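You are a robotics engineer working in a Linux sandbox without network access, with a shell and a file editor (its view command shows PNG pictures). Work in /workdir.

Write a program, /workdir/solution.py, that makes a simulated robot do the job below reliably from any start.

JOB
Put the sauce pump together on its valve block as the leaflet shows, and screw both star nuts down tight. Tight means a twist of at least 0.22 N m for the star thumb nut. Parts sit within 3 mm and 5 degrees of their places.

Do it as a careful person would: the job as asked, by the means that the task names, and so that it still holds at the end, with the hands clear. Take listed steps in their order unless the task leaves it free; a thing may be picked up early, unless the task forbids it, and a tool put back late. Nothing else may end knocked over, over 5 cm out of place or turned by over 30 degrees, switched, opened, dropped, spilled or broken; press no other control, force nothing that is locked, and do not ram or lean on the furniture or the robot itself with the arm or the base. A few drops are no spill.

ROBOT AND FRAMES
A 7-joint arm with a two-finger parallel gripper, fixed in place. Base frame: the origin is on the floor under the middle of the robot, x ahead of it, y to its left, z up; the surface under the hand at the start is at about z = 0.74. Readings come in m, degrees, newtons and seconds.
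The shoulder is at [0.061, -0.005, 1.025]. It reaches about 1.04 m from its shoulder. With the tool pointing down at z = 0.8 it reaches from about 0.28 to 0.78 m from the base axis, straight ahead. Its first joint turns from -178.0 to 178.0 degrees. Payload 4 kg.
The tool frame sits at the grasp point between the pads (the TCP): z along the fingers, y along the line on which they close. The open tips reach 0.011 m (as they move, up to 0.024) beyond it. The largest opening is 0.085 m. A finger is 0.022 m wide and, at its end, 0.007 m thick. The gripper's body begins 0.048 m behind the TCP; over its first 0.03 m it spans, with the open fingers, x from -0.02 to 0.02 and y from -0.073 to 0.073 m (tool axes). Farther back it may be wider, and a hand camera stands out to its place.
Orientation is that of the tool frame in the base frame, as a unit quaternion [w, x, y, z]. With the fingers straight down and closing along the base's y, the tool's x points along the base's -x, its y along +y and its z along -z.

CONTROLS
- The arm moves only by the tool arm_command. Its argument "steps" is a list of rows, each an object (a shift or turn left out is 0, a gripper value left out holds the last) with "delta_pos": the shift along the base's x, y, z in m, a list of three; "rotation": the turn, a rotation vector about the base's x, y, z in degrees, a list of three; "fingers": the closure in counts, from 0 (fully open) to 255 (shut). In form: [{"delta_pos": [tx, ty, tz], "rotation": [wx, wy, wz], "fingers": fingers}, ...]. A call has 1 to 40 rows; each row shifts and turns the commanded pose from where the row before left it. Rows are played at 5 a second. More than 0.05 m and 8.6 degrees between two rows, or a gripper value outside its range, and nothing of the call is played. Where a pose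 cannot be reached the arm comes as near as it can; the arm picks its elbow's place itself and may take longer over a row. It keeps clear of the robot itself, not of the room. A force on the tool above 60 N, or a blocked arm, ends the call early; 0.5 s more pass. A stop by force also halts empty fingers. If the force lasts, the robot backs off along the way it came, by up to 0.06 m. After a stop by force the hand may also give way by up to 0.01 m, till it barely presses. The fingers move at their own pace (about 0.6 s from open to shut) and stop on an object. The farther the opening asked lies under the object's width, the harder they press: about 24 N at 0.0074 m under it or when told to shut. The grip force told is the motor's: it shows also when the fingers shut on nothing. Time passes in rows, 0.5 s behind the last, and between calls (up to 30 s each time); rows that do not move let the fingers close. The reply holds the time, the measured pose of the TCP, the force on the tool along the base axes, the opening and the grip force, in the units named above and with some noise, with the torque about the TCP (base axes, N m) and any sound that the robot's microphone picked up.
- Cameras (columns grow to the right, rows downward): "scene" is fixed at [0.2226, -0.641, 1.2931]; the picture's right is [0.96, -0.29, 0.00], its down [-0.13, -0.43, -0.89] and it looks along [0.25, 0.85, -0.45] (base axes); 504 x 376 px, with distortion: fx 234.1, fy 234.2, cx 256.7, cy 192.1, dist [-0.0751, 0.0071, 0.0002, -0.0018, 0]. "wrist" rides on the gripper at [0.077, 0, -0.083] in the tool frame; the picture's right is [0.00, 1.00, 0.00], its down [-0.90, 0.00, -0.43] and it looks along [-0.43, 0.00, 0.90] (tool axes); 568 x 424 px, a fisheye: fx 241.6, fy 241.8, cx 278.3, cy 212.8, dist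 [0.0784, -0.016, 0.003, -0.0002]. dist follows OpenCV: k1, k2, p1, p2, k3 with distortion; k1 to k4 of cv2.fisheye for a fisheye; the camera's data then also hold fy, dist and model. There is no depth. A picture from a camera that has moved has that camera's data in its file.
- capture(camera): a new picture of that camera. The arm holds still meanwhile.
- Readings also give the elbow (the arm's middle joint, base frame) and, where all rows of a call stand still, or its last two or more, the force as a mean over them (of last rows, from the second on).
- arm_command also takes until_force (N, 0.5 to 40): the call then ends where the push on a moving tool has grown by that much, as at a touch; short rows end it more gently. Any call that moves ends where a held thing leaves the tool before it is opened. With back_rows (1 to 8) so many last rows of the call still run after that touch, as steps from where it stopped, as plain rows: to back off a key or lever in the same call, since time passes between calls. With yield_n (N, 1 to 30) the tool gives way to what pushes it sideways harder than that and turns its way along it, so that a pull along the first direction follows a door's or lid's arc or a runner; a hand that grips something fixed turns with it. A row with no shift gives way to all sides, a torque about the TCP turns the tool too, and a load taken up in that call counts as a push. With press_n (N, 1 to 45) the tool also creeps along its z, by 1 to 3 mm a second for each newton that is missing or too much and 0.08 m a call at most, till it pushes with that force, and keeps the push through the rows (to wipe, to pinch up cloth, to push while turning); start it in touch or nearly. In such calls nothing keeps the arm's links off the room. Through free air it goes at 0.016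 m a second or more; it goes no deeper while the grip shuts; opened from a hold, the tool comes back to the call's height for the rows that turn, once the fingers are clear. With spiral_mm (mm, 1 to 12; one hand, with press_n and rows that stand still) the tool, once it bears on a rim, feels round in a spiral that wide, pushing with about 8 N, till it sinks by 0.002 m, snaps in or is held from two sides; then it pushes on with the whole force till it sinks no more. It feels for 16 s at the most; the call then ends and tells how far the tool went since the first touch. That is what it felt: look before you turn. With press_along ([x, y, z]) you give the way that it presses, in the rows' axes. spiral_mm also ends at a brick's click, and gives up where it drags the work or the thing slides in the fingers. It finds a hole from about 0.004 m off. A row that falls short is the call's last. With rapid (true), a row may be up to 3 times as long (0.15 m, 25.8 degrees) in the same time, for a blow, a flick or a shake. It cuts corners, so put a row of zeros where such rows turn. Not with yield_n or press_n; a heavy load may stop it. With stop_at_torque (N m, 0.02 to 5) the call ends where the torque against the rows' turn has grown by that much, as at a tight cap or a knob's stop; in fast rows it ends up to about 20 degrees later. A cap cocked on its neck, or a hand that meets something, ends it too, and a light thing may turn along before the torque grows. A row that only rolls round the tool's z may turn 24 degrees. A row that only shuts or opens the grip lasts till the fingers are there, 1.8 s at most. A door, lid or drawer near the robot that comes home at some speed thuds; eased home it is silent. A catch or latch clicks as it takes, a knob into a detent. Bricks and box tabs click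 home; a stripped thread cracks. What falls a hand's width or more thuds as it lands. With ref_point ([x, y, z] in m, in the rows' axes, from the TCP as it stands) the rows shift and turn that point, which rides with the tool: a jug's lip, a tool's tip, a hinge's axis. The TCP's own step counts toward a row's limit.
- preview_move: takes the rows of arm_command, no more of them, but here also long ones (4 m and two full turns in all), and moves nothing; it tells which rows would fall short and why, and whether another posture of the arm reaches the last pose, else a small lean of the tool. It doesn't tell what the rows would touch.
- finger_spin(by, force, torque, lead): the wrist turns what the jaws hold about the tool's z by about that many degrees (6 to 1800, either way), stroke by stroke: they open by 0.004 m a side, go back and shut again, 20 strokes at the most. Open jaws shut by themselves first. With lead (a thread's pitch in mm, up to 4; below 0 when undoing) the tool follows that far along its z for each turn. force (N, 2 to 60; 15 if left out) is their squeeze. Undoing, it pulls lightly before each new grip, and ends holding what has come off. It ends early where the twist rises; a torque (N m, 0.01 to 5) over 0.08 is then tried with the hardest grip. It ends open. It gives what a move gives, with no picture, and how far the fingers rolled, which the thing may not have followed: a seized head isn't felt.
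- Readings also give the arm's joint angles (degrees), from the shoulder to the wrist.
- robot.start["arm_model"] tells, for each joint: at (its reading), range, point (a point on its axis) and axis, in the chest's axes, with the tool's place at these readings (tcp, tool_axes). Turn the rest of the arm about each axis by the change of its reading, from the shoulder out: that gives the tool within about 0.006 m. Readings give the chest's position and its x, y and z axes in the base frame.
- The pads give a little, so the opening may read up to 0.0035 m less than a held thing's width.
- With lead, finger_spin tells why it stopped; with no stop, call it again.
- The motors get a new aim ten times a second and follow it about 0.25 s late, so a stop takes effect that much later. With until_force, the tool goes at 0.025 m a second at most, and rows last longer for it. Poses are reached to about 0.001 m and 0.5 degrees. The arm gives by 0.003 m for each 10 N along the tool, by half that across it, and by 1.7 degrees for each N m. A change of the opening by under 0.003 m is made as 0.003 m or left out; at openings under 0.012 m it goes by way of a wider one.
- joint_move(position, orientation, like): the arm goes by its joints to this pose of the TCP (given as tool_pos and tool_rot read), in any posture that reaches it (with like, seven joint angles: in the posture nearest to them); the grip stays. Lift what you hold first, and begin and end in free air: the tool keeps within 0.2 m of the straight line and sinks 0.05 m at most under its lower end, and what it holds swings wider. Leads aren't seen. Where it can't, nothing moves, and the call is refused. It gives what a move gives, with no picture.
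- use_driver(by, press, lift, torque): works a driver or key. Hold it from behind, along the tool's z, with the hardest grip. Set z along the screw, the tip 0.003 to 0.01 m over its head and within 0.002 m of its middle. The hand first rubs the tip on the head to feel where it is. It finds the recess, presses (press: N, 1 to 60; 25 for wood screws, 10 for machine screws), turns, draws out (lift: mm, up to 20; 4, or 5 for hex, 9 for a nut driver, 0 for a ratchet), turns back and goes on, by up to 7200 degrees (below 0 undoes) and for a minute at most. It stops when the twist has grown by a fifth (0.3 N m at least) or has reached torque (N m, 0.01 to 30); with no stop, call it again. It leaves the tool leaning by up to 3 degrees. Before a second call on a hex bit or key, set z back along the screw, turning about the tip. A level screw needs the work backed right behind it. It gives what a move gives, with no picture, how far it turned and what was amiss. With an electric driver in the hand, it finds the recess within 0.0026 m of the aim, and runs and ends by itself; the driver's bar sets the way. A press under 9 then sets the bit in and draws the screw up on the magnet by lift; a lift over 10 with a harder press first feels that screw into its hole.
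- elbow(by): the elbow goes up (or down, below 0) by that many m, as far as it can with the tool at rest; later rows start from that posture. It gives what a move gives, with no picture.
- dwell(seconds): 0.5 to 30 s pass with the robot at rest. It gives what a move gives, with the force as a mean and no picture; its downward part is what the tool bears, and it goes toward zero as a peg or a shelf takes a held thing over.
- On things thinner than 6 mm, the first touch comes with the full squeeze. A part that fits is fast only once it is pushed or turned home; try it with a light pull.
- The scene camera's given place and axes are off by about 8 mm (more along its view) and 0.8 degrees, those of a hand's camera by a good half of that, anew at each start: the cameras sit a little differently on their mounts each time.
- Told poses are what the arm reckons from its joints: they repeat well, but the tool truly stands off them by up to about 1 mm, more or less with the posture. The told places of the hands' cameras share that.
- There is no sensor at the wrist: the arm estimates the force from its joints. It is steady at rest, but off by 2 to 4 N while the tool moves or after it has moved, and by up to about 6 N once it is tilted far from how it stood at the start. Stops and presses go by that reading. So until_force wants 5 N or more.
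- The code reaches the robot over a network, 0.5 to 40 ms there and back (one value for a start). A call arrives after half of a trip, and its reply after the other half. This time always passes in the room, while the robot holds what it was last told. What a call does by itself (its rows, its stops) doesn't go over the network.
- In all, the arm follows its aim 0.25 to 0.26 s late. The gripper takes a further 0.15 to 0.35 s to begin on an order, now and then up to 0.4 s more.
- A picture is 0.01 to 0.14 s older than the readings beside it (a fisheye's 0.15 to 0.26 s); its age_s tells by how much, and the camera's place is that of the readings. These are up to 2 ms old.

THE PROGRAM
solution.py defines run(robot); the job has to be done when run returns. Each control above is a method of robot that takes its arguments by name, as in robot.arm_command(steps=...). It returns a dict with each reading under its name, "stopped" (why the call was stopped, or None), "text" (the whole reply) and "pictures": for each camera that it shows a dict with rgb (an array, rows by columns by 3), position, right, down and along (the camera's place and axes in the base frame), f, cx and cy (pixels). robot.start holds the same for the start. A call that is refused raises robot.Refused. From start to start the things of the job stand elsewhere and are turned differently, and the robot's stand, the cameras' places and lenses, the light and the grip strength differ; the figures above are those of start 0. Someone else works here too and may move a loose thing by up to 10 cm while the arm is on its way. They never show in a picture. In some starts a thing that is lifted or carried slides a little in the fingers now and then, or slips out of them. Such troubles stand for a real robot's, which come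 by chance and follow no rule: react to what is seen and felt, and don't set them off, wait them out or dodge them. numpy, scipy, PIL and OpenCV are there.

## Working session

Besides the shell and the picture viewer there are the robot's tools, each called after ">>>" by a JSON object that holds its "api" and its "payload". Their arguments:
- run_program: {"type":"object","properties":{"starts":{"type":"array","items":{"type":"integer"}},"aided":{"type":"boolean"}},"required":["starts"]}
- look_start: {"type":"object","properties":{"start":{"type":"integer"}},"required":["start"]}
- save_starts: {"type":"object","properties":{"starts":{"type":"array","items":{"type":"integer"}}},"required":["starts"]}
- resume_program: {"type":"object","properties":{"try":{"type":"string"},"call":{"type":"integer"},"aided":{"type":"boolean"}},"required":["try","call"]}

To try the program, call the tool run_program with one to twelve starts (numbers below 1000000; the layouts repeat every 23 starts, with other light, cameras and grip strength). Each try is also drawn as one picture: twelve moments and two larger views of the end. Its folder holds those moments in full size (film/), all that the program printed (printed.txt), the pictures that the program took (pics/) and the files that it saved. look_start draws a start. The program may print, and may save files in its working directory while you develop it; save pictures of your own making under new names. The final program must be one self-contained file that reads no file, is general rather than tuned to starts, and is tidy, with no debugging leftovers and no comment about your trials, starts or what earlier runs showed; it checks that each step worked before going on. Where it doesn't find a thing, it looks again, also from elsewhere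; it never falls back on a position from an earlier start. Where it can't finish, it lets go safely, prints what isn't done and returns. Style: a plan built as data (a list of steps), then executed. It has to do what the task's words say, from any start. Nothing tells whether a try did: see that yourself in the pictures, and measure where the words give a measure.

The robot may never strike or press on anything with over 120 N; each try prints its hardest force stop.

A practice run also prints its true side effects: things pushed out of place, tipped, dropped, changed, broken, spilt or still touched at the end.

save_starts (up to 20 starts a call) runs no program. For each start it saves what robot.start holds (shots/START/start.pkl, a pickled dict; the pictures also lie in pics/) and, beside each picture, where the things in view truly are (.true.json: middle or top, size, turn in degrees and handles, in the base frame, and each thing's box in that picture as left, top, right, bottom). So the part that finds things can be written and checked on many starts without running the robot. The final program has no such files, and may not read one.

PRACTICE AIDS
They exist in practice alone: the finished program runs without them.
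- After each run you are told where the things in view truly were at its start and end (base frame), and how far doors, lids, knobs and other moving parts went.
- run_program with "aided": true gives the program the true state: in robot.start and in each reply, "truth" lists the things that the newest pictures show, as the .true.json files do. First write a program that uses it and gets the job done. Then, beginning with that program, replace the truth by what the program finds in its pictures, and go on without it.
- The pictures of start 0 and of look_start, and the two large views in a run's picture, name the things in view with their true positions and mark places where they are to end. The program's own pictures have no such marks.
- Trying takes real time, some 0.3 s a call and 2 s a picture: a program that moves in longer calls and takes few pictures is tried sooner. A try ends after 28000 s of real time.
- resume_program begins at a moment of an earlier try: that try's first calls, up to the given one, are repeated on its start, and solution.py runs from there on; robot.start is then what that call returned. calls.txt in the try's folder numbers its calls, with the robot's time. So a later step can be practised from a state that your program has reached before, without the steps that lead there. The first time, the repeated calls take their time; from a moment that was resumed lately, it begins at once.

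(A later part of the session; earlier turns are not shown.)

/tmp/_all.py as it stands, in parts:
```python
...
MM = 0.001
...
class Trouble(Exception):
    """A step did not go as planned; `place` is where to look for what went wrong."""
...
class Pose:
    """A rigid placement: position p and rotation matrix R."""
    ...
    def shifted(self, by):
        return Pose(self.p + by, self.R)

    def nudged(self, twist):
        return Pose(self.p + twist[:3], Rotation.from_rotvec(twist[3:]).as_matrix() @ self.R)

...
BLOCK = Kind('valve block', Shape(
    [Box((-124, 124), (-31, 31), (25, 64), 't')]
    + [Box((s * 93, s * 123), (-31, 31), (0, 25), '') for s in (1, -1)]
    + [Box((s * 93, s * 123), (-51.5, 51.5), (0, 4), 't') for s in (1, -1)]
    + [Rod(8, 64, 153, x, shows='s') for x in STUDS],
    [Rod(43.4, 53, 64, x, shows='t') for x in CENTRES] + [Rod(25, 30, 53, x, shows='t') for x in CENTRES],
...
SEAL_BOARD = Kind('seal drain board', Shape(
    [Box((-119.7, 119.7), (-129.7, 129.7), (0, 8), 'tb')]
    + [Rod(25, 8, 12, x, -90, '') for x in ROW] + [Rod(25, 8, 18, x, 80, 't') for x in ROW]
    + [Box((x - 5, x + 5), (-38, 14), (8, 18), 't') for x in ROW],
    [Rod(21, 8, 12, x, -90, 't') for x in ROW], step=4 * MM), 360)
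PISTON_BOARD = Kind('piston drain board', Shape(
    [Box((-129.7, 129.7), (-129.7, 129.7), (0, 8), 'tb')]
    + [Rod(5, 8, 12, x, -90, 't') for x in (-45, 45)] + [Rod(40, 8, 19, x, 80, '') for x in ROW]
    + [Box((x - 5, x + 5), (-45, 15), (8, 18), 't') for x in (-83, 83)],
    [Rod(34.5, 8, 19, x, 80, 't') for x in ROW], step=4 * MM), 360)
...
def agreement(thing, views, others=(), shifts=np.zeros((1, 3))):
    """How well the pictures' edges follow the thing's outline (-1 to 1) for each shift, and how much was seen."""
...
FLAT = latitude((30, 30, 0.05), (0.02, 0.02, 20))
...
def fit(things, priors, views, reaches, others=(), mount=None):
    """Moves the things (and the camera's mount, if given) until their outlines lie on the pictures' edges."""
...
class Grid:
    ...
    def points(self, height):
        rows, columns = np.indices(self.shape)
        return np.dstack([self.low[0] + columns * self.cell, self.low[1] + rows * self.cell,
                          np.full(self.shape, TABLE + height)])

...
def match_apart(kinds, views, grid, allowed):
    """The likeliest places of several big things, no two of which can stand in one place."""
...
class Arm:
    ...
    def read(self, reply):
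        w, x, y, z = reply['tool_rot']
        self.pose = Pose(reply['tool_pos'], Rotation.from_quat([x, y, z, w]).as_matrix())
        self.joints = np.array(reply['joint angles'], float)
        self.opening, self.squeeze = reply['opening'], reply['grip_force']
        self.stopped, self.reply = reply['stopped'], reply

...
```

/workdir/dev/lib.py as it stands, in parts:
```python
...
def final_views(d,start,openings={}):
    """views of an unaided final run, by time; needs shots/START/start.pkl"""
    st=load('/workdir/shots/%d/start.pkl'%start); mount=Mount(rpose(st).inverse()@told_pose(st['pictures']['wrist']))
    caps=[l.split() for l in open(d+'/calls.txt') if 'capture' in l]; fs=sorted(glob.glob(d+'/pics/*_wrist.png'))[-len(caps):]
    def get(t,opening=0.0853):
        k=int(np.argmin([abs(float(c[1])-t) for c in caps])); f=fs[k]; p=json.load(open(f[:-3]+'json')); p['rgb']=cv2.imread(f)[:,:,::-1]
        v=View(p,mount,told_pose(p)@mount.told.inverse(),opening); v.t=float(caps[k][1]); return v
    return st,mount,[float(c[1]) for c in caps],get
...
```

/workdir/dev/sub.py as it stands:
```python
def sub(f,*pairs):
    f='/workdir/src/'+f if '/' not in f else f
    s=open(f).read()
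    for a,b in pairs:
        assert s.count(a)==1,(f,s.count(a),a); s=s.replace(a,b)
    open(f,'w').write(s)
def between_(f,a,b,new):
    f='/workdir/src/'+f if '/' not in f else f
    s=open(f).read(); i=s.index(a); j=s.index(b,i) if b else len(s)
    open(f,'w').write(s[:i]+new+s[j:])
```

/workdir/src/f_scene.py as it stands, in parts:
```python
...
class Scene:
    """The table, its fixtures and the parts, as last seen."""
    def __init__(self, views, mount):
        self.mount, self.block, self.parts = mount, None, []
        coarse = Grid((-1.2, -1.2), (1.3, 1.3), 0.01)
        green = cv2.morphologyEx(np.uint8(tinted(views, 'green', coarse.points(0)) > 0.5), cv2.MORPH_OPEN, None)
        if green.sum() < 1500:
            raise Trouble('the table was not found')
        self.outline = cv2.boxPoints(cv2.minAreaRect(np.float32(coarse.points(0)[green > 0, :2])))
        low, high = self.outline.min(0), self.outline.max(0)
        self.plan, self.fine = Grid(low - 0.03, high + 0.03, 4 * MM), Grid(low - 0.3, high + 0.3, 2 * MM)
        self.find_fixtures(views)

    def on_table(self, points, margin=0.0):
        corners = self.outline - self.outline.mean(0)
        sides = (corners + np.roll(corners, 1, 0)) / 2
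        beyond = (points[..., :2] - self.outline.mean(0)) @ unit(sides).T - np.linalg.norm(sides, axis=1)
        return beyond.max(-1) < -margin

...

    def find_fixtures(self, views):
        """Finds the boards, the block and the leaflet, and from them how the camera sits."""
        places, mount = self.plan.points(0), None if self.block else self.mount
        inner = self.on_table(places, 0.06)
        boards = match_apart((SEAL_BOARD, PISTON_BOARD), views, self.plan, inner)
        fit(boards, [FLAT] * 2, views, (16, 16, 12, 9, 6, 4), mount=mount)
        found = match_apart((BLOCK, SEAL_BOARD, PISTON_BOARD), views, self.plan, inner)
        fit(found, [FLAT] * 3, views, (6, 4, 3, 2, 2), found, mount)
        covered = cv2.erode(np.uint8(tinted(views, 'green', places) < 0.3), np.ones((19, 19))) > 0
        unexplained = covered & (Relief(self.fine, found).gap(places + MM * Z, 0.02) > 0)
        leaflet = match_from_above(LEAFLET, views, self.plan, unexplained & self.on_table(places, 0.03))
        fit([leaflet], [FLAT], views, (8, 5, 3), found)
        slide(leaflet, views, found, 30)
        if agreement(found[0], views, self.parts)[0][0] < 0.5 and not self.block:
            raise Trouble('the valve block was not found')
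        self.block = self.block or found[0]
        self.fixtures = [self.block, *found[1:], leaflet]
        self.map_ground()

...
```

```bash
cd /workdir && rm -rf /tmp/src_v4 && cp -r src /tmp/src_v4 && python3 - <<'E'
import sys; sys.path.insert(0,'dev')
from sub import sub,between_
sub('src/f_scene.py',("        self.find_fixtures(views)\n\n    def on_table","        self.settle_mount(views)\n        self.find_fixtures(views)\n\n    def on_table"))
between_('src/f_scene.py','    def find_fixtures','        covered =','''    def match_fixtures(self, views, mount=None):
        """The block and the two boards as the views show them; the camera's mount, if given, is fitted too."""
        inner = self.on_table(self.plan.points(0), 0.06)
        boards = match_apart((SEAL_BOARD, PISTON_BOARD), views, self.plan, inner)
        fit(boards, [FLAT] * 2, views, (16, 16, 12, 9, 6, 4), mount=mount)
        found = match_apart((BLOCK, SEAL_BOARD, PISTON_BOARD), views, self.plan, inner)
        fit(found, [FLAT] * 3, views, (6, 4, 3, 2, 2), found, mount)
        return found

    def settle_mount(self, views):
        """Finds how the camera sits, from one guess after another till the block's outline fits all the views."""
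        mount, tries = self.mount, []
        for guess in (0 * X, X, -X, Y, -Y):
            mount.error = Pose(8 * MM * guess)
            block = self.match_fixtures(views, mount)[0]
            tries.append((agreement(block, views)[0][0], mount.error))
            if tries[-1][0] > 0.68:
                break
        score, mount.error = max(tries, key=lambda entry: entry[0])
        if score < 0.55:
            raise Trouble('the valve block was not found')

    def find_fixtures(self, views):
        """Finds the boards, the block and the leaflet."""
        places, found = self.plan.points(0), self.match_fixtures(views)
''')
sub('src/f_scene.py',("""        if agreement(found[0], views, self.parts)[0][0] < 0.5 and not self.block:
            raise Trouble('the valve block was not found')
""",""))
E
grep -n "class Mount" -A14 src/d_view.py; cat > /tmp/t5.py <<'E'
exec(open('/workdir/dev/lib.py').read())
class Stop(Exception): pass
def ff(self,views):
    f=self.match_fixtures(views); R[:]=[agreement(f[0],views)[0][0]]; raise Stop
Scene.find_fixtures=ff
R=[]; N=[0]; OFF=[Pose()]
omf=Scene.match_fixtures
def mf(self,views,mount=None):
    if mount: N[0]+=1; mount.error=OFF[0]@mount.error
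    return omf(self,views,mount)
Scene.match_fixtures=mf
rng=np.random.default_rng(int(sys.argv[1]))
for s in map(int,sys.argv[1:]):
    d=[d for d in sorted(glob.glob('/workdir/runs/*_start%d'%s)) if d.split('/')[-1][:3] in ('047','048','051','062','063','064','065')][0]
    st,mount,T,get=final_views(d,s); V=[]
    for t in T:
        v=get(t)
        if V and v.tool.p[2]<0.97 or len(V)==12 and s==155: break
        V.append(v)
    print(s,end=': ')
    for k in range(5):
        OFF[0]=Pose().nudged(np.r_[rng.normal(0,4*MM,3),np.radians(rng.normal(0,0.45,3))]*(k>0)); N[0]=0; mount.error=Pose()
        try: Scene(V,mount)
        except Stop: print('%.2f(%d)'%(R[0],N[0]),end=' ',flush=True)
        except Trouble: print('TROUBLE',end=' ')
    print()
E
export OMP_NUM_THREADS=1; (python3 /tmp/t5.py 155 124 137 121 135 122 > /tmp/m1.txt 2>&1 & python3 /tmp/t5.py 132 126 160 161 123 129 143 > /tmp/m2.txt 2>&1; wait); cat /tmp/m1.txt /tmp/m2.txt
```

```text
27:class Mount:
28-    """Where the hand camera is told to sit on the tool, how far it is off that, and how it renders colours."""
29-
30-    def __init__(self, told):
31-        self.told, self.error, self.gains = told, Pose(), np.ones(3, np.float32)
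32-
33-    def balance(self, image):
34-        r, g, b = image.transpose(2, 0, 1)
35-        table = (g > 1.15 * r) & (g > 1.05 * b) & (b > 0.6 * g) & (g > 80)
36-        if table.mean() > 0.05:
37-            self.gains = np.float32([115, 175, 142]) / np.median(image[table], 0)
38-        return image * self.gains
39-
40-
41-class View:
155: 0.75(4) 0.75(1) TROUBLE 0.58(5) 0.75(1) 
124: 0.74(1) 0.74(1) 0.74(1) 0.74(1) 0.74(1) 
137: 0.75(1) 0.75(2) 0.75(4) 0.75(1) 0.75(4) 
121: 0.76(1) 0.76(1) 0.76(1) 0.76(1) 0.76(1) 
135: 0.77(1) 0.77(1) 0.77(3) 0.77(1) 0.77(1) 
122: 0.81(1) 0.80(1) 0.81(1) 0.81(1) 0.81(4) 
132: 0.74(1) 0.74(1) 0.74(1) 0.74(1) 0.74(1) 
126: 0.75(1) 0.75(1) 0.75(1) 0.70(1) 0.75(1) 
160: 0.75(1) 0.74(1) 0.75(4) 0.75(1) 0.75(1) 
161: 0.75(1) 0.75(1) 0.75(1) 0.75(1) 0.75(2) 
123: 0.76(1) 0.76(1) 0.76(1) 0.76(1) 0.76(1) 
129: 0.79(1) 0.79(1) 0.77(2) 0.78(1) 0.78(1) 
143: 0.78(1) 0.78(1) 0.78(4) 0.78(1) 0.78(1) 
```

```bash
cd /workdir && python3 - <<'E'
import sys; sys.path.insert(0,'dev')
from sub import sub,between_
between_('src/f_scene.py','    def settle_mount','    def find_fixtures','''    def settle_mount(self, views):
        """Finds how the camera sits, fitting anew from round the best guess till the block fits all the views."""
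        mount, best, most = self.mount, self.mount.error, 0.0
        for way in (0 * X, 0 * X, X, -X, Y, -Y, 0 * X):
            mount.error = best.shifted(10 * MM * way)
            score = agreement(self.match_fixtures(views, mount)[0], views)[0][0]
            if score > most:
                best, most = mount.error, score
            if most > 0.72:
                break
        mount.error = best
        if most < 0.6:
            raise Trouble('the valve block was not found')

''')
E
sed -i 's/mount.error=OFF\[0\]@mount.error/pass/; s/N\[0\]=0; mount.error=Pose()/N[0]=0; mount.error=OFF[0]/' /tmp/t5.py
export OMP_NUM_THREADS=1; (python3 /tmp/t5.py 155 124 137 121 135 122 > /tmp/m1.txt 2>&1 & python3 /tmp/t5.py 132 126 160 161 123 129 143 > /tmp/m2.txt 2>&1; wait); cat /tmp/m1.txt /tmp/m2.txt
```

```text
155: 0.75(2) 0.75(1) 0.75(5) 0.75(3) 0.75(1) 
124: 0.74(1) 0.74(1) 0.74(1) 0.74(1) 0.74(1) 
137: 0.75(1) 0.75(2) 0.75(1) 0.75(1) 0.75(5) 
121: 0.76(1) 0.76(1) 0.76(1) 0.76(1) 0.76(1) 
135: 0.77(1) 0.77(1) 0.77(2) 0.77(1) 0.77(1) 
122: 0.81(1) 0.80(1) 0.81(1) 0.81(1) 0.81(4) 
132: 0.74(1) 0.74(1) 0.74(1) 0.74(1) 0.74(1) 
126: 0.75(1) 0.75(1) 0.75(1) 0.75(2) 0.75(1) 
160: 0.75(1) 0.74(1) 0.75(2) 0.75(1) 0.75(1) 
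161: 0.75(1) 0.75(1) 0.75(1) 0.75(1) 0.75(2) 
123: 0.76(1) 0.76(1) 0.76(1) 0.76(1) 0.76(1) 
129: 0.79(1) 0.79(1) 0.79(2) 0.79(1) 0.79(1) 
143: 0.78(1) 0.78(1) 0.78(5) 0.78(1) 0.78(1) 
```

```bash
cd /workdir && python3 dev/final.py | tail -2 && cp solution.py dev/final_v5.py && grep -n -i "DEV\b\|note(\|truth\|open(\|pickle" solution.py; awk 'length>120' solution.py; diff dev/final_v4.py solution.py | grep -c '^[<>]'
```

```text
undefined set()
2071 lines
29
```

>>> {"api": "run_program", "payload": {"starts": [163,164,165,166,167,168]}}

```text
start 163: the program ran to its end; ended at 858 s after 357 calls; force stops 0; side effects: none; picture: runs/069_start163/film.png
truly, at the start (base frame, m): valve ball middle [0.484, 0.168, 0.751], turned -87.0 degrees; seal ring middle [0.524, 0.521, 0.76], turned 92.0 degrees; pump cylinder middle [0.439, 0.229, 0.775], turned 9.0 degrees; piston middle [0.725, 0.148, 0.784], turned 76.0 degrees; valve ball middle [0.371, 0.391, 0.751], turned 122.0 degrees; seal ring middle [0.526, 0.446, 0.76], turned 92.0 degrees; pump cylinder middle [0.694, 0.256, 0.775], turned -91.0 degrees; piston middle [0.442, 0.091, 0.784], turned -27.0 degrees; valve ball middle [0.42, 0.53, 0.759], turned -137.0 degrees; seal ring middle [0.528, 0.371, 0.76], turned 92.0 degrees; pump cylinder middle [0.673, 0.073, 0.775], turned 72.0 degrees; piston middle [0.703, -0.023, 0.784], turned -39.0 degrees; yoke bar middle [0.584, -0.227, 0.765], turned 91.0 degrees; star thumb nut middle [0.434, 0.017, 0.75], turned 119.0 degrees; star thumb nut middle [0.846, -0.169, 0.75], turned 106.0 degrees
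truly, at the end (base frame, m): pump cylinder middle [0.595, 0.063, 0.833], turned -19.0 degrees; piston middle [0.594, 0.179, 0.843], turned 76.0 degrees; piston middle [0.595, 0.064, 0.842], turned -41.0 degrees; pump cylinder middle [0.594, 0.179, 0.833], turned 57.0 degrees; piston middle [0.596, 0.122, 0.842], turned -24.0 degrees; yoke bar middle [0.596, 0.12, 0.875], turned 90.0 degrees; star thumb nut middle [0.595, 0.012, 0.892], turned 45.0 degrees; star thumb nut middle [0.595, 0.228, 0.892], turned 120.0 degrees; seal drain board middle [0.538, 0.447, 0.749], turned -88.0 degrees; leaflet middle [0.889, 0.129, 0.873], turned -80.0 degrees
The pump is put together and both nuts are tight.

start 164: the program ran to its end; ended at 920 s after 385 calls; force stops 0; side effects: none; picture: runs/069_start164/film.png
truly, at the start (base frame, m): valve ball middle [0.373, 0.362, 0.751], turned -48.0 degrees; seal ring middle [0.443, 0.595, 0.76], turned 90.0 degrees; pump cylinder middle [0.669, 0.402, 0.775], turned -129.0 degrees; piston middle [0.569, 0.265, 0.784], turned 85.0 degrees; valve ball middle [0.304, 0.522, 0.751], turned 71.0 degrees; seal ring middle [0.443, 0.52, 0.76], turned 90.0 degrees; pump cylinder middle [0.347, 0.299, 0.775], turned 144.0 degrees; piston middle [0.619, 0.231, 0.784], turned -174.0 degrees; valve ball middle [0.286, 0.29, 0.751], turned -159.0 degrees; seal ring middle [0.443, 0.445, 0.76], turned 90.0 degrees; pump cylinder middle [0.378, 0.212, 0.775], turned 120.0 degrees; piston middle [0.269, 0.002, 0.784], turned -113.0 degrees; yoke bar middle [0.598, -0.166, 0.762], turned -1.0 degrees; star thumb nut middle [0.446, 0.248, 0.75], turned 31.0 degrees; star thumb nut middle [0.339, 0.017, 0.758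], turned -60.0 degrees; seal drain board middle [0.455, 0.52, 0.749], turned -90.0 degrees
truly, at the end (base frame, m): pump cylinder middle [0.495, 0.278, 0.833], turned -83.0 degrees; piston middle [0.495, 0.221, 0.843], turned 85.0 degrees; pump cylinder middle [0.495, 0.163, 0.833], turned 71.0 degrees; piston middle [0.495, 0.163, 0.842], turned -173.0 degrees; pump cylinder middle [0.495, 0.221, 0.833], turned 105.0 degrees; piston middle [0.495, 0.279, 0.843], turned -83.0 degrees; yoke bar middle [0.495, 0.22, 0.875], turned 90.0 degrees; star thumb nut middle [0.495, 0.328, 0.892], turned -29.0 degrees; star thumb nut middle [0.495, 0.112, 0.892], turned -123.0 degrees; seal drain board middle [0.455, 0.52, 0.749], turned -90.0 degrees; leaflet middle [0.787, 0.143, 0.873], turned -91.0 degrees
fit the valve ball at 58 mm along the block: the pump cylinder is no longer where it was
fit the seal ring at 0 mm along the block: the seal ring left the fingers
The pump is put together and both nuts are tight.

start 165: the program ran to its end; ended at 955 s after 377 calls; force stops 0; side effects: none; picture: runs/069_start165/film.png
truly, at the start (base frame, m): valve ball middle [0.365, 0.495, 0.751], turned 92.0 degrees; seal ring middle [0.621, 0.541, 0.76], turned 68.0 degrees; pump cylinder middle [0.739, 0.227, 0.775], turned -58.0 degrees; piston middle [0.392, -0.168, 0.751], turned -100.0 degrees; valve ball middle [0.381, 0.324, 0.751], turned -108.0 degrees; seal ring middle [0.593, 0.471, 0.76], turned 68.0 degrees; pump cylinder middle [0.495, 0.156, 0.775], turned -67.0 degrees; piston middle [0.719, -0.171, 0.792], turned 128.0 degrees; valve ball middle [0.455, 0.215, 0.751], turned -111.0 degrees; seal ring middle [0.564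, 0.402, 0.76], turned 68.0 degrees; pump cylinder middle [0.502, 0.04, 0.775], turned -133.0 degrees; piston middle [0.408, -0.023, 0.784], turned -19.0 degrees; yoke bar middle [0.624, -0.058, 0.751], turned 171.0 degrees; star thumb nut middle [0.62, -0.245, 0.758], turned 172.0 degrees; star thumb nut middle [0.437, 0.131, 0.75], turned 83.0 degrees
truly, at the end (base frame, m): pump cylinder middle [0.595, 0.179, 0.833], turned -88.0 degrees; piston middle [0.596, 0.179, 0.843], turned 27.0 degrees; pump cylinder middle [0.595, 0.121, 0.833], turned -67.0 degrees; piston middle [0.595, 0.121, 0.842], turned 158.0 degrees; pump cylinder middle [0.595, 0.063, 0.833], turned -135.0 degrees; piston middle [0.594, 0.064, 0.842], turned -3.0 degrees; yoke bar middle [0.595, 0.121, 0.875], turned 90.0 degrees; star thumb nut middle [0.595, 0.012, 0.892], turned 115.0 degrees; star thumb nut middle [0.595, 0.228, 0.892], turned 125.0 degrees; seal drain board middle [0.604, 0.466, 0.749], turned -112.0 degrees; leaflet middle [0.909, 0.13, 0.873], turned -87.0 degrees
The pump is put together and both nuts are tight.

start 166: the program ran to its end; ended at 873 s after 356 calls; force stops 0; side effects: none; picture: runs/069_start166/film.png
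truly, at the start (base frame, m): valve ball middle [0.801, 0.438, 0.751], turned -139.0 degrees; seal ring middle [0.543, 0.445, 0.76], turned 90.0 degrees; pump cylinder middle [0.665, 0.398, 0.783], turned -16.0 degrees; piston middle [0.459, 0.129, 0.784], turned 159.0 degrees; valve ball middle [0.684, 0.187, 0.751], turned 81.0 degrees; seal ring middle [0.543, 0.37, 0.76], turned 90.0 degrees; pump cylinder middle [0.759, 0.203, 0.775], turned -147.0 degrees; piston middle [0.381, 0.011, 0.784], turned 67.0 degrees; valve ball middle [0.479, -0.019, 0.751], turned -139.0 degrees; seal ring middle [0.543, 0.295, 0.76], turned 90.0 degrees; pump cylinder middle [0.38, 0.401, 0.775], turned -125.0 degrees; piston middle [0.694, 0.133, 0.784], turned -121.0 degrees; yoke bar middle [0.55, -0.104, 0.752], turned -171.0 degrees; star thumb nut middle [0.449, -0.285, 0.758], turned 149.0 degrees; star thumb nut middle [0.526, -0.386, 0.758], turned -79.0 degrees; seal drain board middle [0.555, 0.37, 0.749], turned -90.0 degrees
truly, at the end (base frame, m): pump cylinder middle [0.596, 0.071, 0.833], turned -76.0 degrees; piston middle [0.596, 0.013, 0.842], turned 144.0 degrees; pump cylinder middle [0.595, 0.129, 0.833], turned 123.0 degrees; piston middle [0.595, 0.129, 0.843], turned 81.0 degrees; pump cylinder middle [0.596, 0.013, 0.833], turned -168.0 degrees; piston middle [0.596, 0.071, 0.842], turned -120.0 degrees; yoke bar middle [0.596, 0.07, 0.875], turned -90.0 degrees; star thumb nut middle [0.595, 0.178, 0.892], turned -111.0 degrees; star thumb nut middle [0.595, -0.038, 0.892], turned -125.0 degrees; seal drain board middle [0.555, 0.37, 0.749], turned -90.0 degrees; leaflet middle [0.906, 0.132, 0.873], turned -91.0 degrees
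fit the piston at 0 mm along the block: the piston left the fingers
The pump is put together and both nuts are tight.

start 167: the program ran to its end; ended at 962 s after 385 calls; force stops 0; side effects: none; picture: runs/069_start167/film.png
truly, at the start (base frame, m): valve ball middle [0.536, 0.155, 0.751], turned -136.0 degrees; seal ring middle [0.593, 0.495, 0.76], turned 90.0 degrees; pump cylinder middle [0.426, 0.294, 0.775], turned 122.0 degrees; piston middle [0.458, -0.193, 0.792], turned -34.0 degrees; valve ball middle [0.603, 0.125, 0.751], turned -95.0 degrees; seal ring middle [0.593, 0.42, 0.76], turned 90.0 degrees; pump cylinder middle [0.779, 0.412, 0.775], turned -170.0 degrees; piston middle [0.738, 0.043, 0.784], turned 22.0 degrees; valve ball middle [0.586, 0.602, 0.751], turned 22.0 degrees; seal ring middle [0.593, 0.345, 0.76], turned 90.0 degrees; pump cylinder middle [0.738, 0.144, 0.775], turned -53.0 degrees; piston middle [0.543, 0.007, 0.751], turned 21.0 degrees; yoke bar middle [0.551, -0.267, 0.763], turned -94.0 degrees; star thumb nut middle [0.736, -0.022, 0.75], turned -166.0 degrees; star thumb nut middle [0.694, -0.223, 0.758], turned -93.0 degrees
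truly, at the end (base frame, m): pump cylinder middle [0.645, 0.063, 0.833], turned 77.0 degrees; piston middle [0.645, 0.063, 0.843], turned -4.0 degrees; pump cylinder middle [0.645, 0.177, 0.833], turned -108.0 degrees; piston middle [0.645, 0.121, 0.842], turned 38.0 degrees; pump cylinder middle [0.645, 0.121, 0.833], turned -54.0 degrees; piston middle [0.645, 0.177, 0.842], turned -75.0 degrees; yoke bar middle [0.646, 0.12, 0.875], turned -90.0 degrees; star thumb nut middle [0.645, 0.228, 0.892], turned -149.0 degrees; star thumb nut middle [0.645, 0.012, 0.892], turned -154.0 degrees; seal drain board middle [0.605, 0.42, 0.749], turned -90.0 degrees; leaflet middle [0.914, 0.133, 0.873], turned -82.0 degrees
fit the piston at 58 mm along the block: the piston left the fingers
The pump is put together and both nuts are tight.

start 168: the program ran to its end; ended at 995 s after 409 calls; force stops 0; side effects: none; picture: runs/069_start168/film.png
truly, at the start (base frame, m): valve ball middle [0.723, -0.394, 0.751], turned -179.0 degrees; seal ring middle [0.59, -0.447, 0.76], turned 7.0 degrees; pump cylinder middle [0.576, -0.265, 0.76], turned 174.0 degrees; piston middle [0.174, -0.56, 0.784], turned 166.0 degrees; valve ball middle [0.474, -0.415, 0.759], turned 173.0 degrees; seal ring middle [0.515, -0.455, 0.76], turned 7.0 degrees; pump cylinder middle [0.374, -0.476, 0.779], turned 108.0 degrees; piston middle [-0.179, -0.655, 0.784], turned 139.0 degrees; valve ball middle [0.336, -0.383, 0.751], turned -120.0 degrees; seal ring middle [0.441, -0.464, 0.76], turned 7.0 degrees; pump cylinder middle [0.441, -0.655, 0.759], turned 9.0 degrees; piston middle [-0.185, -0.271, 0.784], turned 54.0 degrees; yoke bar middle [0.147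, -0.346, 0.751], turned -175.0 degrees; star thumb nut middle [0.079, -0.583, 0.75], turned 102.0 degrees; star thumb nut middle [0.131, -0.432, 0.75], turned -77.0 degrees; piston drain board middle [-0.08, -0.455, 0.75], turned -180.0 degrees
truly, at the end (base frame, m): pump cylinder middle [0.278, -0.495, 0.833], turned 90.0 degrees; piston middle [0.278, -0.494, 0.842], turned -179.0 degrees; pump cylinder middle [0.163, -0.495, 0.833], turned 101.0 degrees; piston middle [0.221, -0.495, 0.842], turned -176.0 degrees; pump cylinder middle [0.221, -0.495, 0.833], turned 56.0 degrees; piston middle [0.163, -0.495, 0.842], turned 113.0 degrees; yoke bar middle [0.22, -0.496, 0.875], turned 180.0 degrees; star thumb nut middle [0.112, -0.495, 0.892], turned 31.0 degrees; star thumb nut middle [0.328, -0.495, 0.892], turned -149.0 degrees; seal drain board middle [0.517, -0.467, 0.749], turned -173.0 degrees; leaflet middle [0.157, -0.789, 0.873], turned -179.0 degrees
fit the pump cylinder at 0 mm along the block: the pump cylinder left the fingers
The pump is put together and both nuts are tight.
```

>>> {"api": "run_program", "payload": {"starts": [169,172,173,176,178,183]}}

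```text
start 169: the program ran to its end; ended at 896 s after 354 calls; force stops 0; side effects: none; picture: runs/070_start169/film.png
truly, at the start (base frame, m): valve ball middle [0.429, 0.188, 0.751], turned -100.0 degrees; seal ring middle [0.493, 0.545, 0.76], turned 90.0 degrees; pump cylinder middle [0.562, 0.666, 0.775], turned 29.0 degrees; piston middle [0.377, 0.212, 0.784], turned 42.0 degrees; seal ring middle [0.493, 0.47, 0.76], turned 90.0 degrees; pump cylinder middle [0.747, 0.5, 0.775], turned -52.0 degrees; piston middle [0.485, -0.082, 0.792], turned -33.0 degrees; valve ball middle [0.691, 0.248, 0.751], turned 137.0 degrees; seal ring middle [0.493, 0.395, 0.76], turned 90.0 degrees; pump cylinder middle [0.341, 0.341, 0.775], turned -80.0 degrees; piston middle [0.68, -0.013, 0.784], turned 37.0 degrees; yoke bar middle [0.385, -0.233, 0.762], turned 163.0 degrees; star thumb nut middle [0.679, 0.133, 0.75], turned -157.0 degrees; star thumb nut middle [0.351, 0.028, 0.75], turned 179.0 degrees; piston drain board middle [0.46, -0.158, 0.75], turned -85.0 degrees
truly, at the end (base frame, m): pump cylinder middle [0.545, 0.171, 0.833], turned -63.0 degrees; piston middle [0.544, 0.229, 0.843], turned 27.0 degrees; pump cylinder middle [0.545, 0.229, 0.833], turned 23.0 degrees; piston middle [0.545, 0.171, 0.842], turned -4.0 degrees; pump cylinder middle [0.545, 0.112, 0.833], turned -109.0 degrees; piston middle [0.545, 0.112, 0.842], turned 52.0 degrees; yoke bar middle [0.545, 0.17, 0.875], turned -90.0 degrees; star thumb nut middle [0.545, 0.062, 0.892], turned 101.0 degrees; star thumb nut middle [0.545, 0.278, 0.892], turned -121.0 degrees; seal drain board middle [0.505, 0.47, 0.749], turned -90.0 degrees; leaflet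 middle [0.835, 0.17, 0.873], turned -93.0 degrees
fit the pump cylinder at 0 mm along the block: the pump cylinder is no longer where it was
The pump is put together and both nuts are tight.

start 172: the program ran to its end; ended at 1032 s after 427 calls; force stops 0; side effects: none; picture: runs/070_start172/film.png
truly, at the start (base frame, m): valve ball middle [0.519, 0.575, 0.751], turned -96.0 degrees; seal ring middle [0.543, 0.495, 0.76], turned 90.0 degrees; pump cylinder middle [0.534, 0.1, 0.775], turned -170.0 degrees; piston middle [0.4, 0.049, 0.784], turned -116.0 degrees; valve ball middle [0.471, 0.019, 0.751], turned -90.0 degrees; seal ring middle [0.543, 0.42, 0.76], turned 90.0 degrees; pump cylinder middle [0.745, 0.52, 0.775], turned 64.0 degrees; piston middle [0.378, -0.165, 0.784], turned 12.0 degrees; valve ball middle [0.436, 0.386, 0.759], turned 126.0 degrees; seal ring middle [0.543, 0.345, 0.76], turned 90.0 degrees; pump cylinder middle [0.738, 0.256, 0.76], turned -162.0 degrees; piston middle [0.597, -0.392, 0.751], turned 0.0 degrees; yoke bar middle [0.54, -0.18, 0.765], turned -90.0 degrees; star thumb nut middle [0.679, 0.179, 0.75], turned 27.0 degrees; star thumb nut middle [0.76, -0.222, 0.75], turned -21.0 degrees; piston drain board middle [0.555, -0.18, 0.75], turned -90.0 degrees
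truly, at the end (base frame, m): pump cylinder middle [0.595, 0.063, 0.833], turned 146.0 degrees; piston middle [0.594, 0.121, 0.842], turned -116.0 degrees; pump cylinder middle [0.595, 0.121, 0.833], turned 4.0 degrees; piston middle [0.594, 0.063, 0.842], turned 42.0 degrees; pump cylinder middle [0.595, 0.179, 0.833], turned 160.0 degrees; piston middle [0.595, 0.179, 0.843], turned 12.0 degrees; yoke bar middle [0.595, 0.12, 0.875], turned -90.0 degrees; star thumb nut middle [0.595, 0.012, 0.892], turned -63.0 degrees; star thumb nut middle [0.595, 0.228, 0.892], turned 53.0 degrees; leaflet middle [0.858, 0.195, 0.873], turned -97.0 degrees; seal drain board middle [0.555, 0.42, 0.749], turned -90.0 degrees
The pump is put together and both nuts are tight.

start 173: the program ran to its end; ended at 1237 s after 505 calls; force stops 0; side effects: none; picture: runs/070_start173/film.png
truly, at the start (base frame, m): valve ball middle [0.615, 0.412, 0.759], turned -33.0 degrees; seal ring middle [0.519, 0.49, 0.76], turned 74.0 degrees; pump cylinder middle [0.636, 0.075, 0.775], turned 67.0 degrees; piston middle [0.652, -0.035, 0.784], turned 148.0 degrees; valve ball middle [0.452, 0.471, 0.759], turned 12.0 degrees; seal ring middle [0.499, 0.418, 0.76], turned 74.0 degrees; pump cylinder middle [0.573, 0.586, 0.759], turned -20.0 degrees; piston middle [0.405, -0.247, 0.792], turned -173.0 degrees; valve ball middle [0.657, 0.163, 0.751], turned -115.0 degrees; seal ring middle [0.479, 0.346, 0.76], turned 74.0 degrees; pump cylinder middle [0.428, 0.21, 0.775], turned -119.0 degrees; piston middle [0.497, -0.036, 0.758], turned 172.0 degrees; yoke bar middle [0.401, 0.061, 0.747], turned 134.0 degrees; star thumb nut middle [0.574, -0.388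, 0.755], turned 0.0 degrees; star thumb nut middle [0.332, -0.225, 0.75], turned -124.0 degrees; seal drain board middle [0.51, 0.415, 0.749], turned -106.0 degrees
truly, at the end (base frame, m): pump cylinder middle [0.546, 0.013, 0.833], turned 67.0 degrees; piston middle [0.546, 0.013, 0.842], turned 148.0 degrees; pump cylinder middle [0.546, 0.128, 0.833], turned -67.0 degrees; piston middle [0.546, 0.071, 0.842], turned -128.0 degrees; pump cylinder middle [0.545, 0.07, 0.833], turned -149.0 degrees; piston middle [0.546, 0.128, 0.842], turned 146.0 degrees; yoke bar middle [0.546, 0.07, 0.875], turned 90.0 degrees; star thumb nut middle [0.545, 0.178, 0.892], turned -10.0 degrees; star thumb nut middle [0.545, -0.038, 0.892], turned -163.0 degrees; seal drain board middle [0.51, 0.415, 0.749], turned -106.0 degrees; leaflet middle [0.834, -0.016, 0.873], turned -94.0 degrees
truly, parts that move: white mailer left inner wall turns from 90 (shut) to 0 (open) degrees: 0 at the start, 0 to 0 on the way, 0 at the end
fit the pump cylinder at 0 mm along the block: the pump cylinder is no longer where it was
fit the pump cylinder at 58 mm along the block: the pump cylinder left the fingers
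The pump is put together and both nuts are tight.

start 176: the program ran to its end; ended at 984 s after 392 calls; force stops 0; side effects: none; picture: runs/070_start176/film.png
truly, at the start (base frame, m): valve ball middle [0.431, 0.158, 0.751], turned -157.0 degrees; seal ring middle [0.591, 0.301, 0.76], turned 89.0 degrees; pump cylinder middle [0.637, 0.07, 0.775], turned 22.0 degrees; piston middle [0.597, -0.042, 0.784], turned -88.0 degrees; valve ball middle [0.459, 0.073, 0.751], turned 4.0 degrees; seal ring middle [0.59, 0.226, 0.76], turned 89.0 degrees; pump cylinder middle [0.552, 0.033, 0.775], turned 106.0 degrees; piston middle [0.756, -0.235, 0.751], turned -67.0 degrees; seal ring middle [0.59, 0.151, 0.76], turned 89.0 degrees; pump cylinder middle [0.424, 0.318, 0.775], turned -97.0 degrees; piston middle [0.542, -0.257, 0.792], turned -154.0 degrees; yoke bar middle [0.473, -0.49, 0.758], turned 50.0 degrees; star thumb nut middle [0.459, -0.103, 0.75], turned -68.0 degrees; star thumb nut middle [0.676, -0.478, 0.758], turned -80.0 degrees
truly, at the end (base frame, m): pump cylinder middle [0.646, -0.022, 0.833], turned 8.0 degrees; piston middle [0.645, -0.081, 0.842], turned -88.0 degrees; pump cylinder middle [0.645, -0.08, 0.833], turned 91.0 degrees; piston middle [0.646, -0.022, 0.842], turned -56.0 degrees; pump cylinder middle [0.645, -0.139, 0.833], turned -155.0 degrees; piston middle [0.645, -0.139, 0.842], turned -139.0 degrees; yoke bar middle [0.645, -0.08, 0.875], turned 90.0 degrees; star thumb nut middle [0.645, -0.188, 0.892], turned -147.0 degrees; star thumb nut middle [0.645, 0.028, 0.892], turned -70.0 degrees; seal drain board middle [0.602, 0.226, 0.749], turned -91.0 degrees; leaflet middle [0.917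, -0.17, 0.873], turned -94.0 degrees
The pump is put together and both nuts are tight.

start 178: the program ran to its end; ended at 921 s after 356 calls; force stops 0; side effects: none; picture: runs/070_start178/film.png
truly, at the start (base frame, m): valve ball middle [0.392, 0.534, 0.751], turned -170.0 degrees; seal ring middle [0.569, 0.459, 0.76], turned 87.0 degrees; pump cylinder middle [0.392, 0.39, 0.759], turned 87.0 degrees; piston middle [0.6, -0.088, 0.792], turned -119.0 degrees; valve ball middle [0.674, 0.581, 0.751], turned -37.0 degrees; seal ring middle [0.565, 0.385, 0.76], turned 87.0 degrees; pump cylinder middle [0.498, 0.617, 0.775], turned -145.0 degrees; piston middle [0.439, -0.024, 0.784], turned 170.0 degrees; valve ball middle [0.381, 0.055, 0.751], turned 132.0 degrees; seal ring middle [0.562, 0.31, 0.76], turned 87.0 degrees; pump cylinder middle [0.391, 0.478, 0.775], turned -59.0 degrees; piston middle [0.655, -0.034, 0.784], turned 90.0 degrees; yoke bar middle [0.603, -0.303, 0.765], turned -82.0 degrees; star thumb nut middle [0.441, -0.128, 0.75], turned -164.0 degrees; star thumb nut middle [0.496, 0.068, 0.75], turned 52.0 degrees; piston drain board middle [0.632, -0.212, 0.75], turned -83.0 degrees
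truly, at the end (base frame, m): pump cylinder middle [0.595, 0.179, 0.833], turned -91.0 degrees; piston middle [0.595, 0.063, 0.842], turned -104.0 degrees; pump cylinder middle [0.594, 0.121, 0.833], turned 155.0 degrees; piston middle [0.595, 0.179, 0.842], turned -160.0 degrees; pump cylinder middle [0.595, 0.063, 0.833], turned -103.0 degrees; piston middle [0.594, 0.121, 0.842], turned 105.0 degrees; yoke bar middle [0.596, 0.12, 0.875], turned -90.0 degrees; star thumb nut middle [0.595, 0.012, 0.892], turned 129.0 degrees; star thumb nut middle [0.595, 0.228, 0.892], turned 60.0 degrees; seal drain board middle [0.577, 0.384, 0.749], turned -93.0 degrees; leaflet middle [0.881, 0.236, 0.873], turned -84.0 degrees
The pump is put together and both nuts are tight.

start 183: the program ran to its end; ended at 915 s after 354 calls; force stops 0; side effects: none; picture: runs/070_start183/film.png
truly, at the start (base frame, m): valve ball middle [0.502, 0.356, 0.751], turned -135.0 degrees; seal ring middle [0.543, 0.645, 0.76], turned 90.0 degrees; pump cylinder middle [0.408, 0.373, 0.775], turned -64.0 degrees; piston middle [0.63, -0.197, 0.784], turned 179.0 degrees; valve ball middle [0.542, 0.423, 0.751], turned -2.0 degrees; seal ring middle [0.543, 0.57, 0.76], turned 90.0 degrees; pump cylinder middle [0.508, 0.749, 0.775], turned -60.0 degrees; piston middle [0.395, -0.043, 0.784], turned -45.0 degrees; valve ball middle [0.735, 0.595, 0.751], turned -117.0 degrees; seal ring middle [0.543, 0.495, 0.76], turned 90.0 degrees; pump cylinder middle [0.698, 0.192, 0.775], turned -14.0 degrees; piston middle [0.571, -0.028, 0.792], turned -110.0 degrees; yoke bar middle [0.486, 0.195, 0.752], turned -51.0 degrees; star thumb nut middle [0.526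, -0.174, 0.755], turned -164.0 degrees; star thumb nut middle [0.488, -0.035, 0.758], turned -91.0 degrees
truly, at the end (base frame, m): pump cylinder middle [0.594, 0.213, 0.833], turned -45.0 degrees; piston middle [0.594, 0.213, 0.843], turned -135.0 degrees; pump cylinder middle [0.595, 0.329, 0.833], turned -30.0 degrees; piston middle [0.595, 0.329, 0.842], turned 0.0 degrees; pump cylinder middle [0.594, 0.271, 0.833], turned 0.0 degrees; piston middle [0.594, 0.271, 0.842], turned -79.0 degrees; yoke bar middle [0.595, 0.27, 0.875], turned -90.0 degrees; star thumb nut middle [0.595, 0.378, 0.892], turned -110.0 degrees; star thumb nut middle [0.595, 0.162, 0.892], turned -152.0 degrees; seal drain board middle [0.556, 0.567, 0.749], turned -90.0 degrees; leaflet middle [0.908, 0.174, 0.873], turned -84.0 degrees
The pump is put together and both nuts are tight.
```

```bash
cd /workdir; cmp solution.py dev/final_v5.py && echo identical; head -24 solution.py; grep -n "print(" solution.py; python3 - <<'E'
import cv2,glob,numpy as np
fs=sorted(glob.glob('runs/069_start163/film/*.png'))
ims=[cv2.resize(cv2.imread(f),(480,360),interpolation=cv2.INTER_AREA) for f in (fs[7],fs[8],fs[11])]
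cv2.imwrite('view/a.png',np.hstack(ims)); print([f.split('/')[-1] for f in (fs[7],fs[8],fs[11])])
E
```

```text
identical
"""Puts the sauce pump together on its valve block and screws both star nuts tight.

The hand camera sweeps the table, and the shapes of the block and the parts are fitted to the pictures' edges.
Each part is watched on the way to it, in the fingers and in its seat; one that has gone is looked for again.
"""
import itertools
import math
from dataclasses import dataclass, replace
from functools import cached_property, lru_cache

import cv2
import numpy as np
from scipy import fft
from scipy.spatial.transform import Rotation

MM = 0.001
X, Y, Z = np.eye(3)
TABLE = 0.74


class Trouble(Exception):
    """A step did not go as planned; `place` is where to look for what went wrong."""

    def __init__(self, what, place=None):
2058:            print(f'{step.what}: {trouble}')
2067:            print('Not done:', '; '.join(left.what for left in PLAN[number:] if left is not STAND_CLEAR))
2070:    print('The pump is put together and both nuts are tight.')
['07_265s.png', '08_330s.png', '11_858s.png']
```

View /workdir/view/a.png

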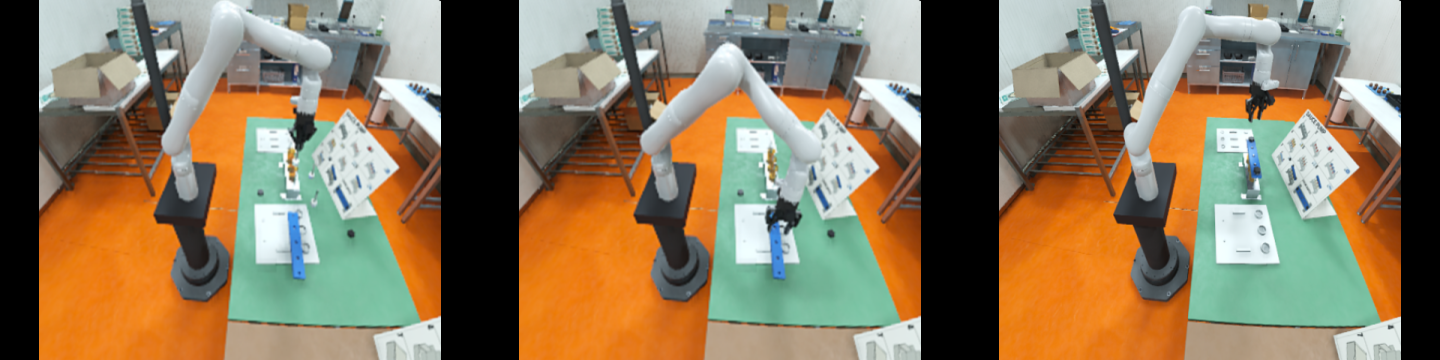

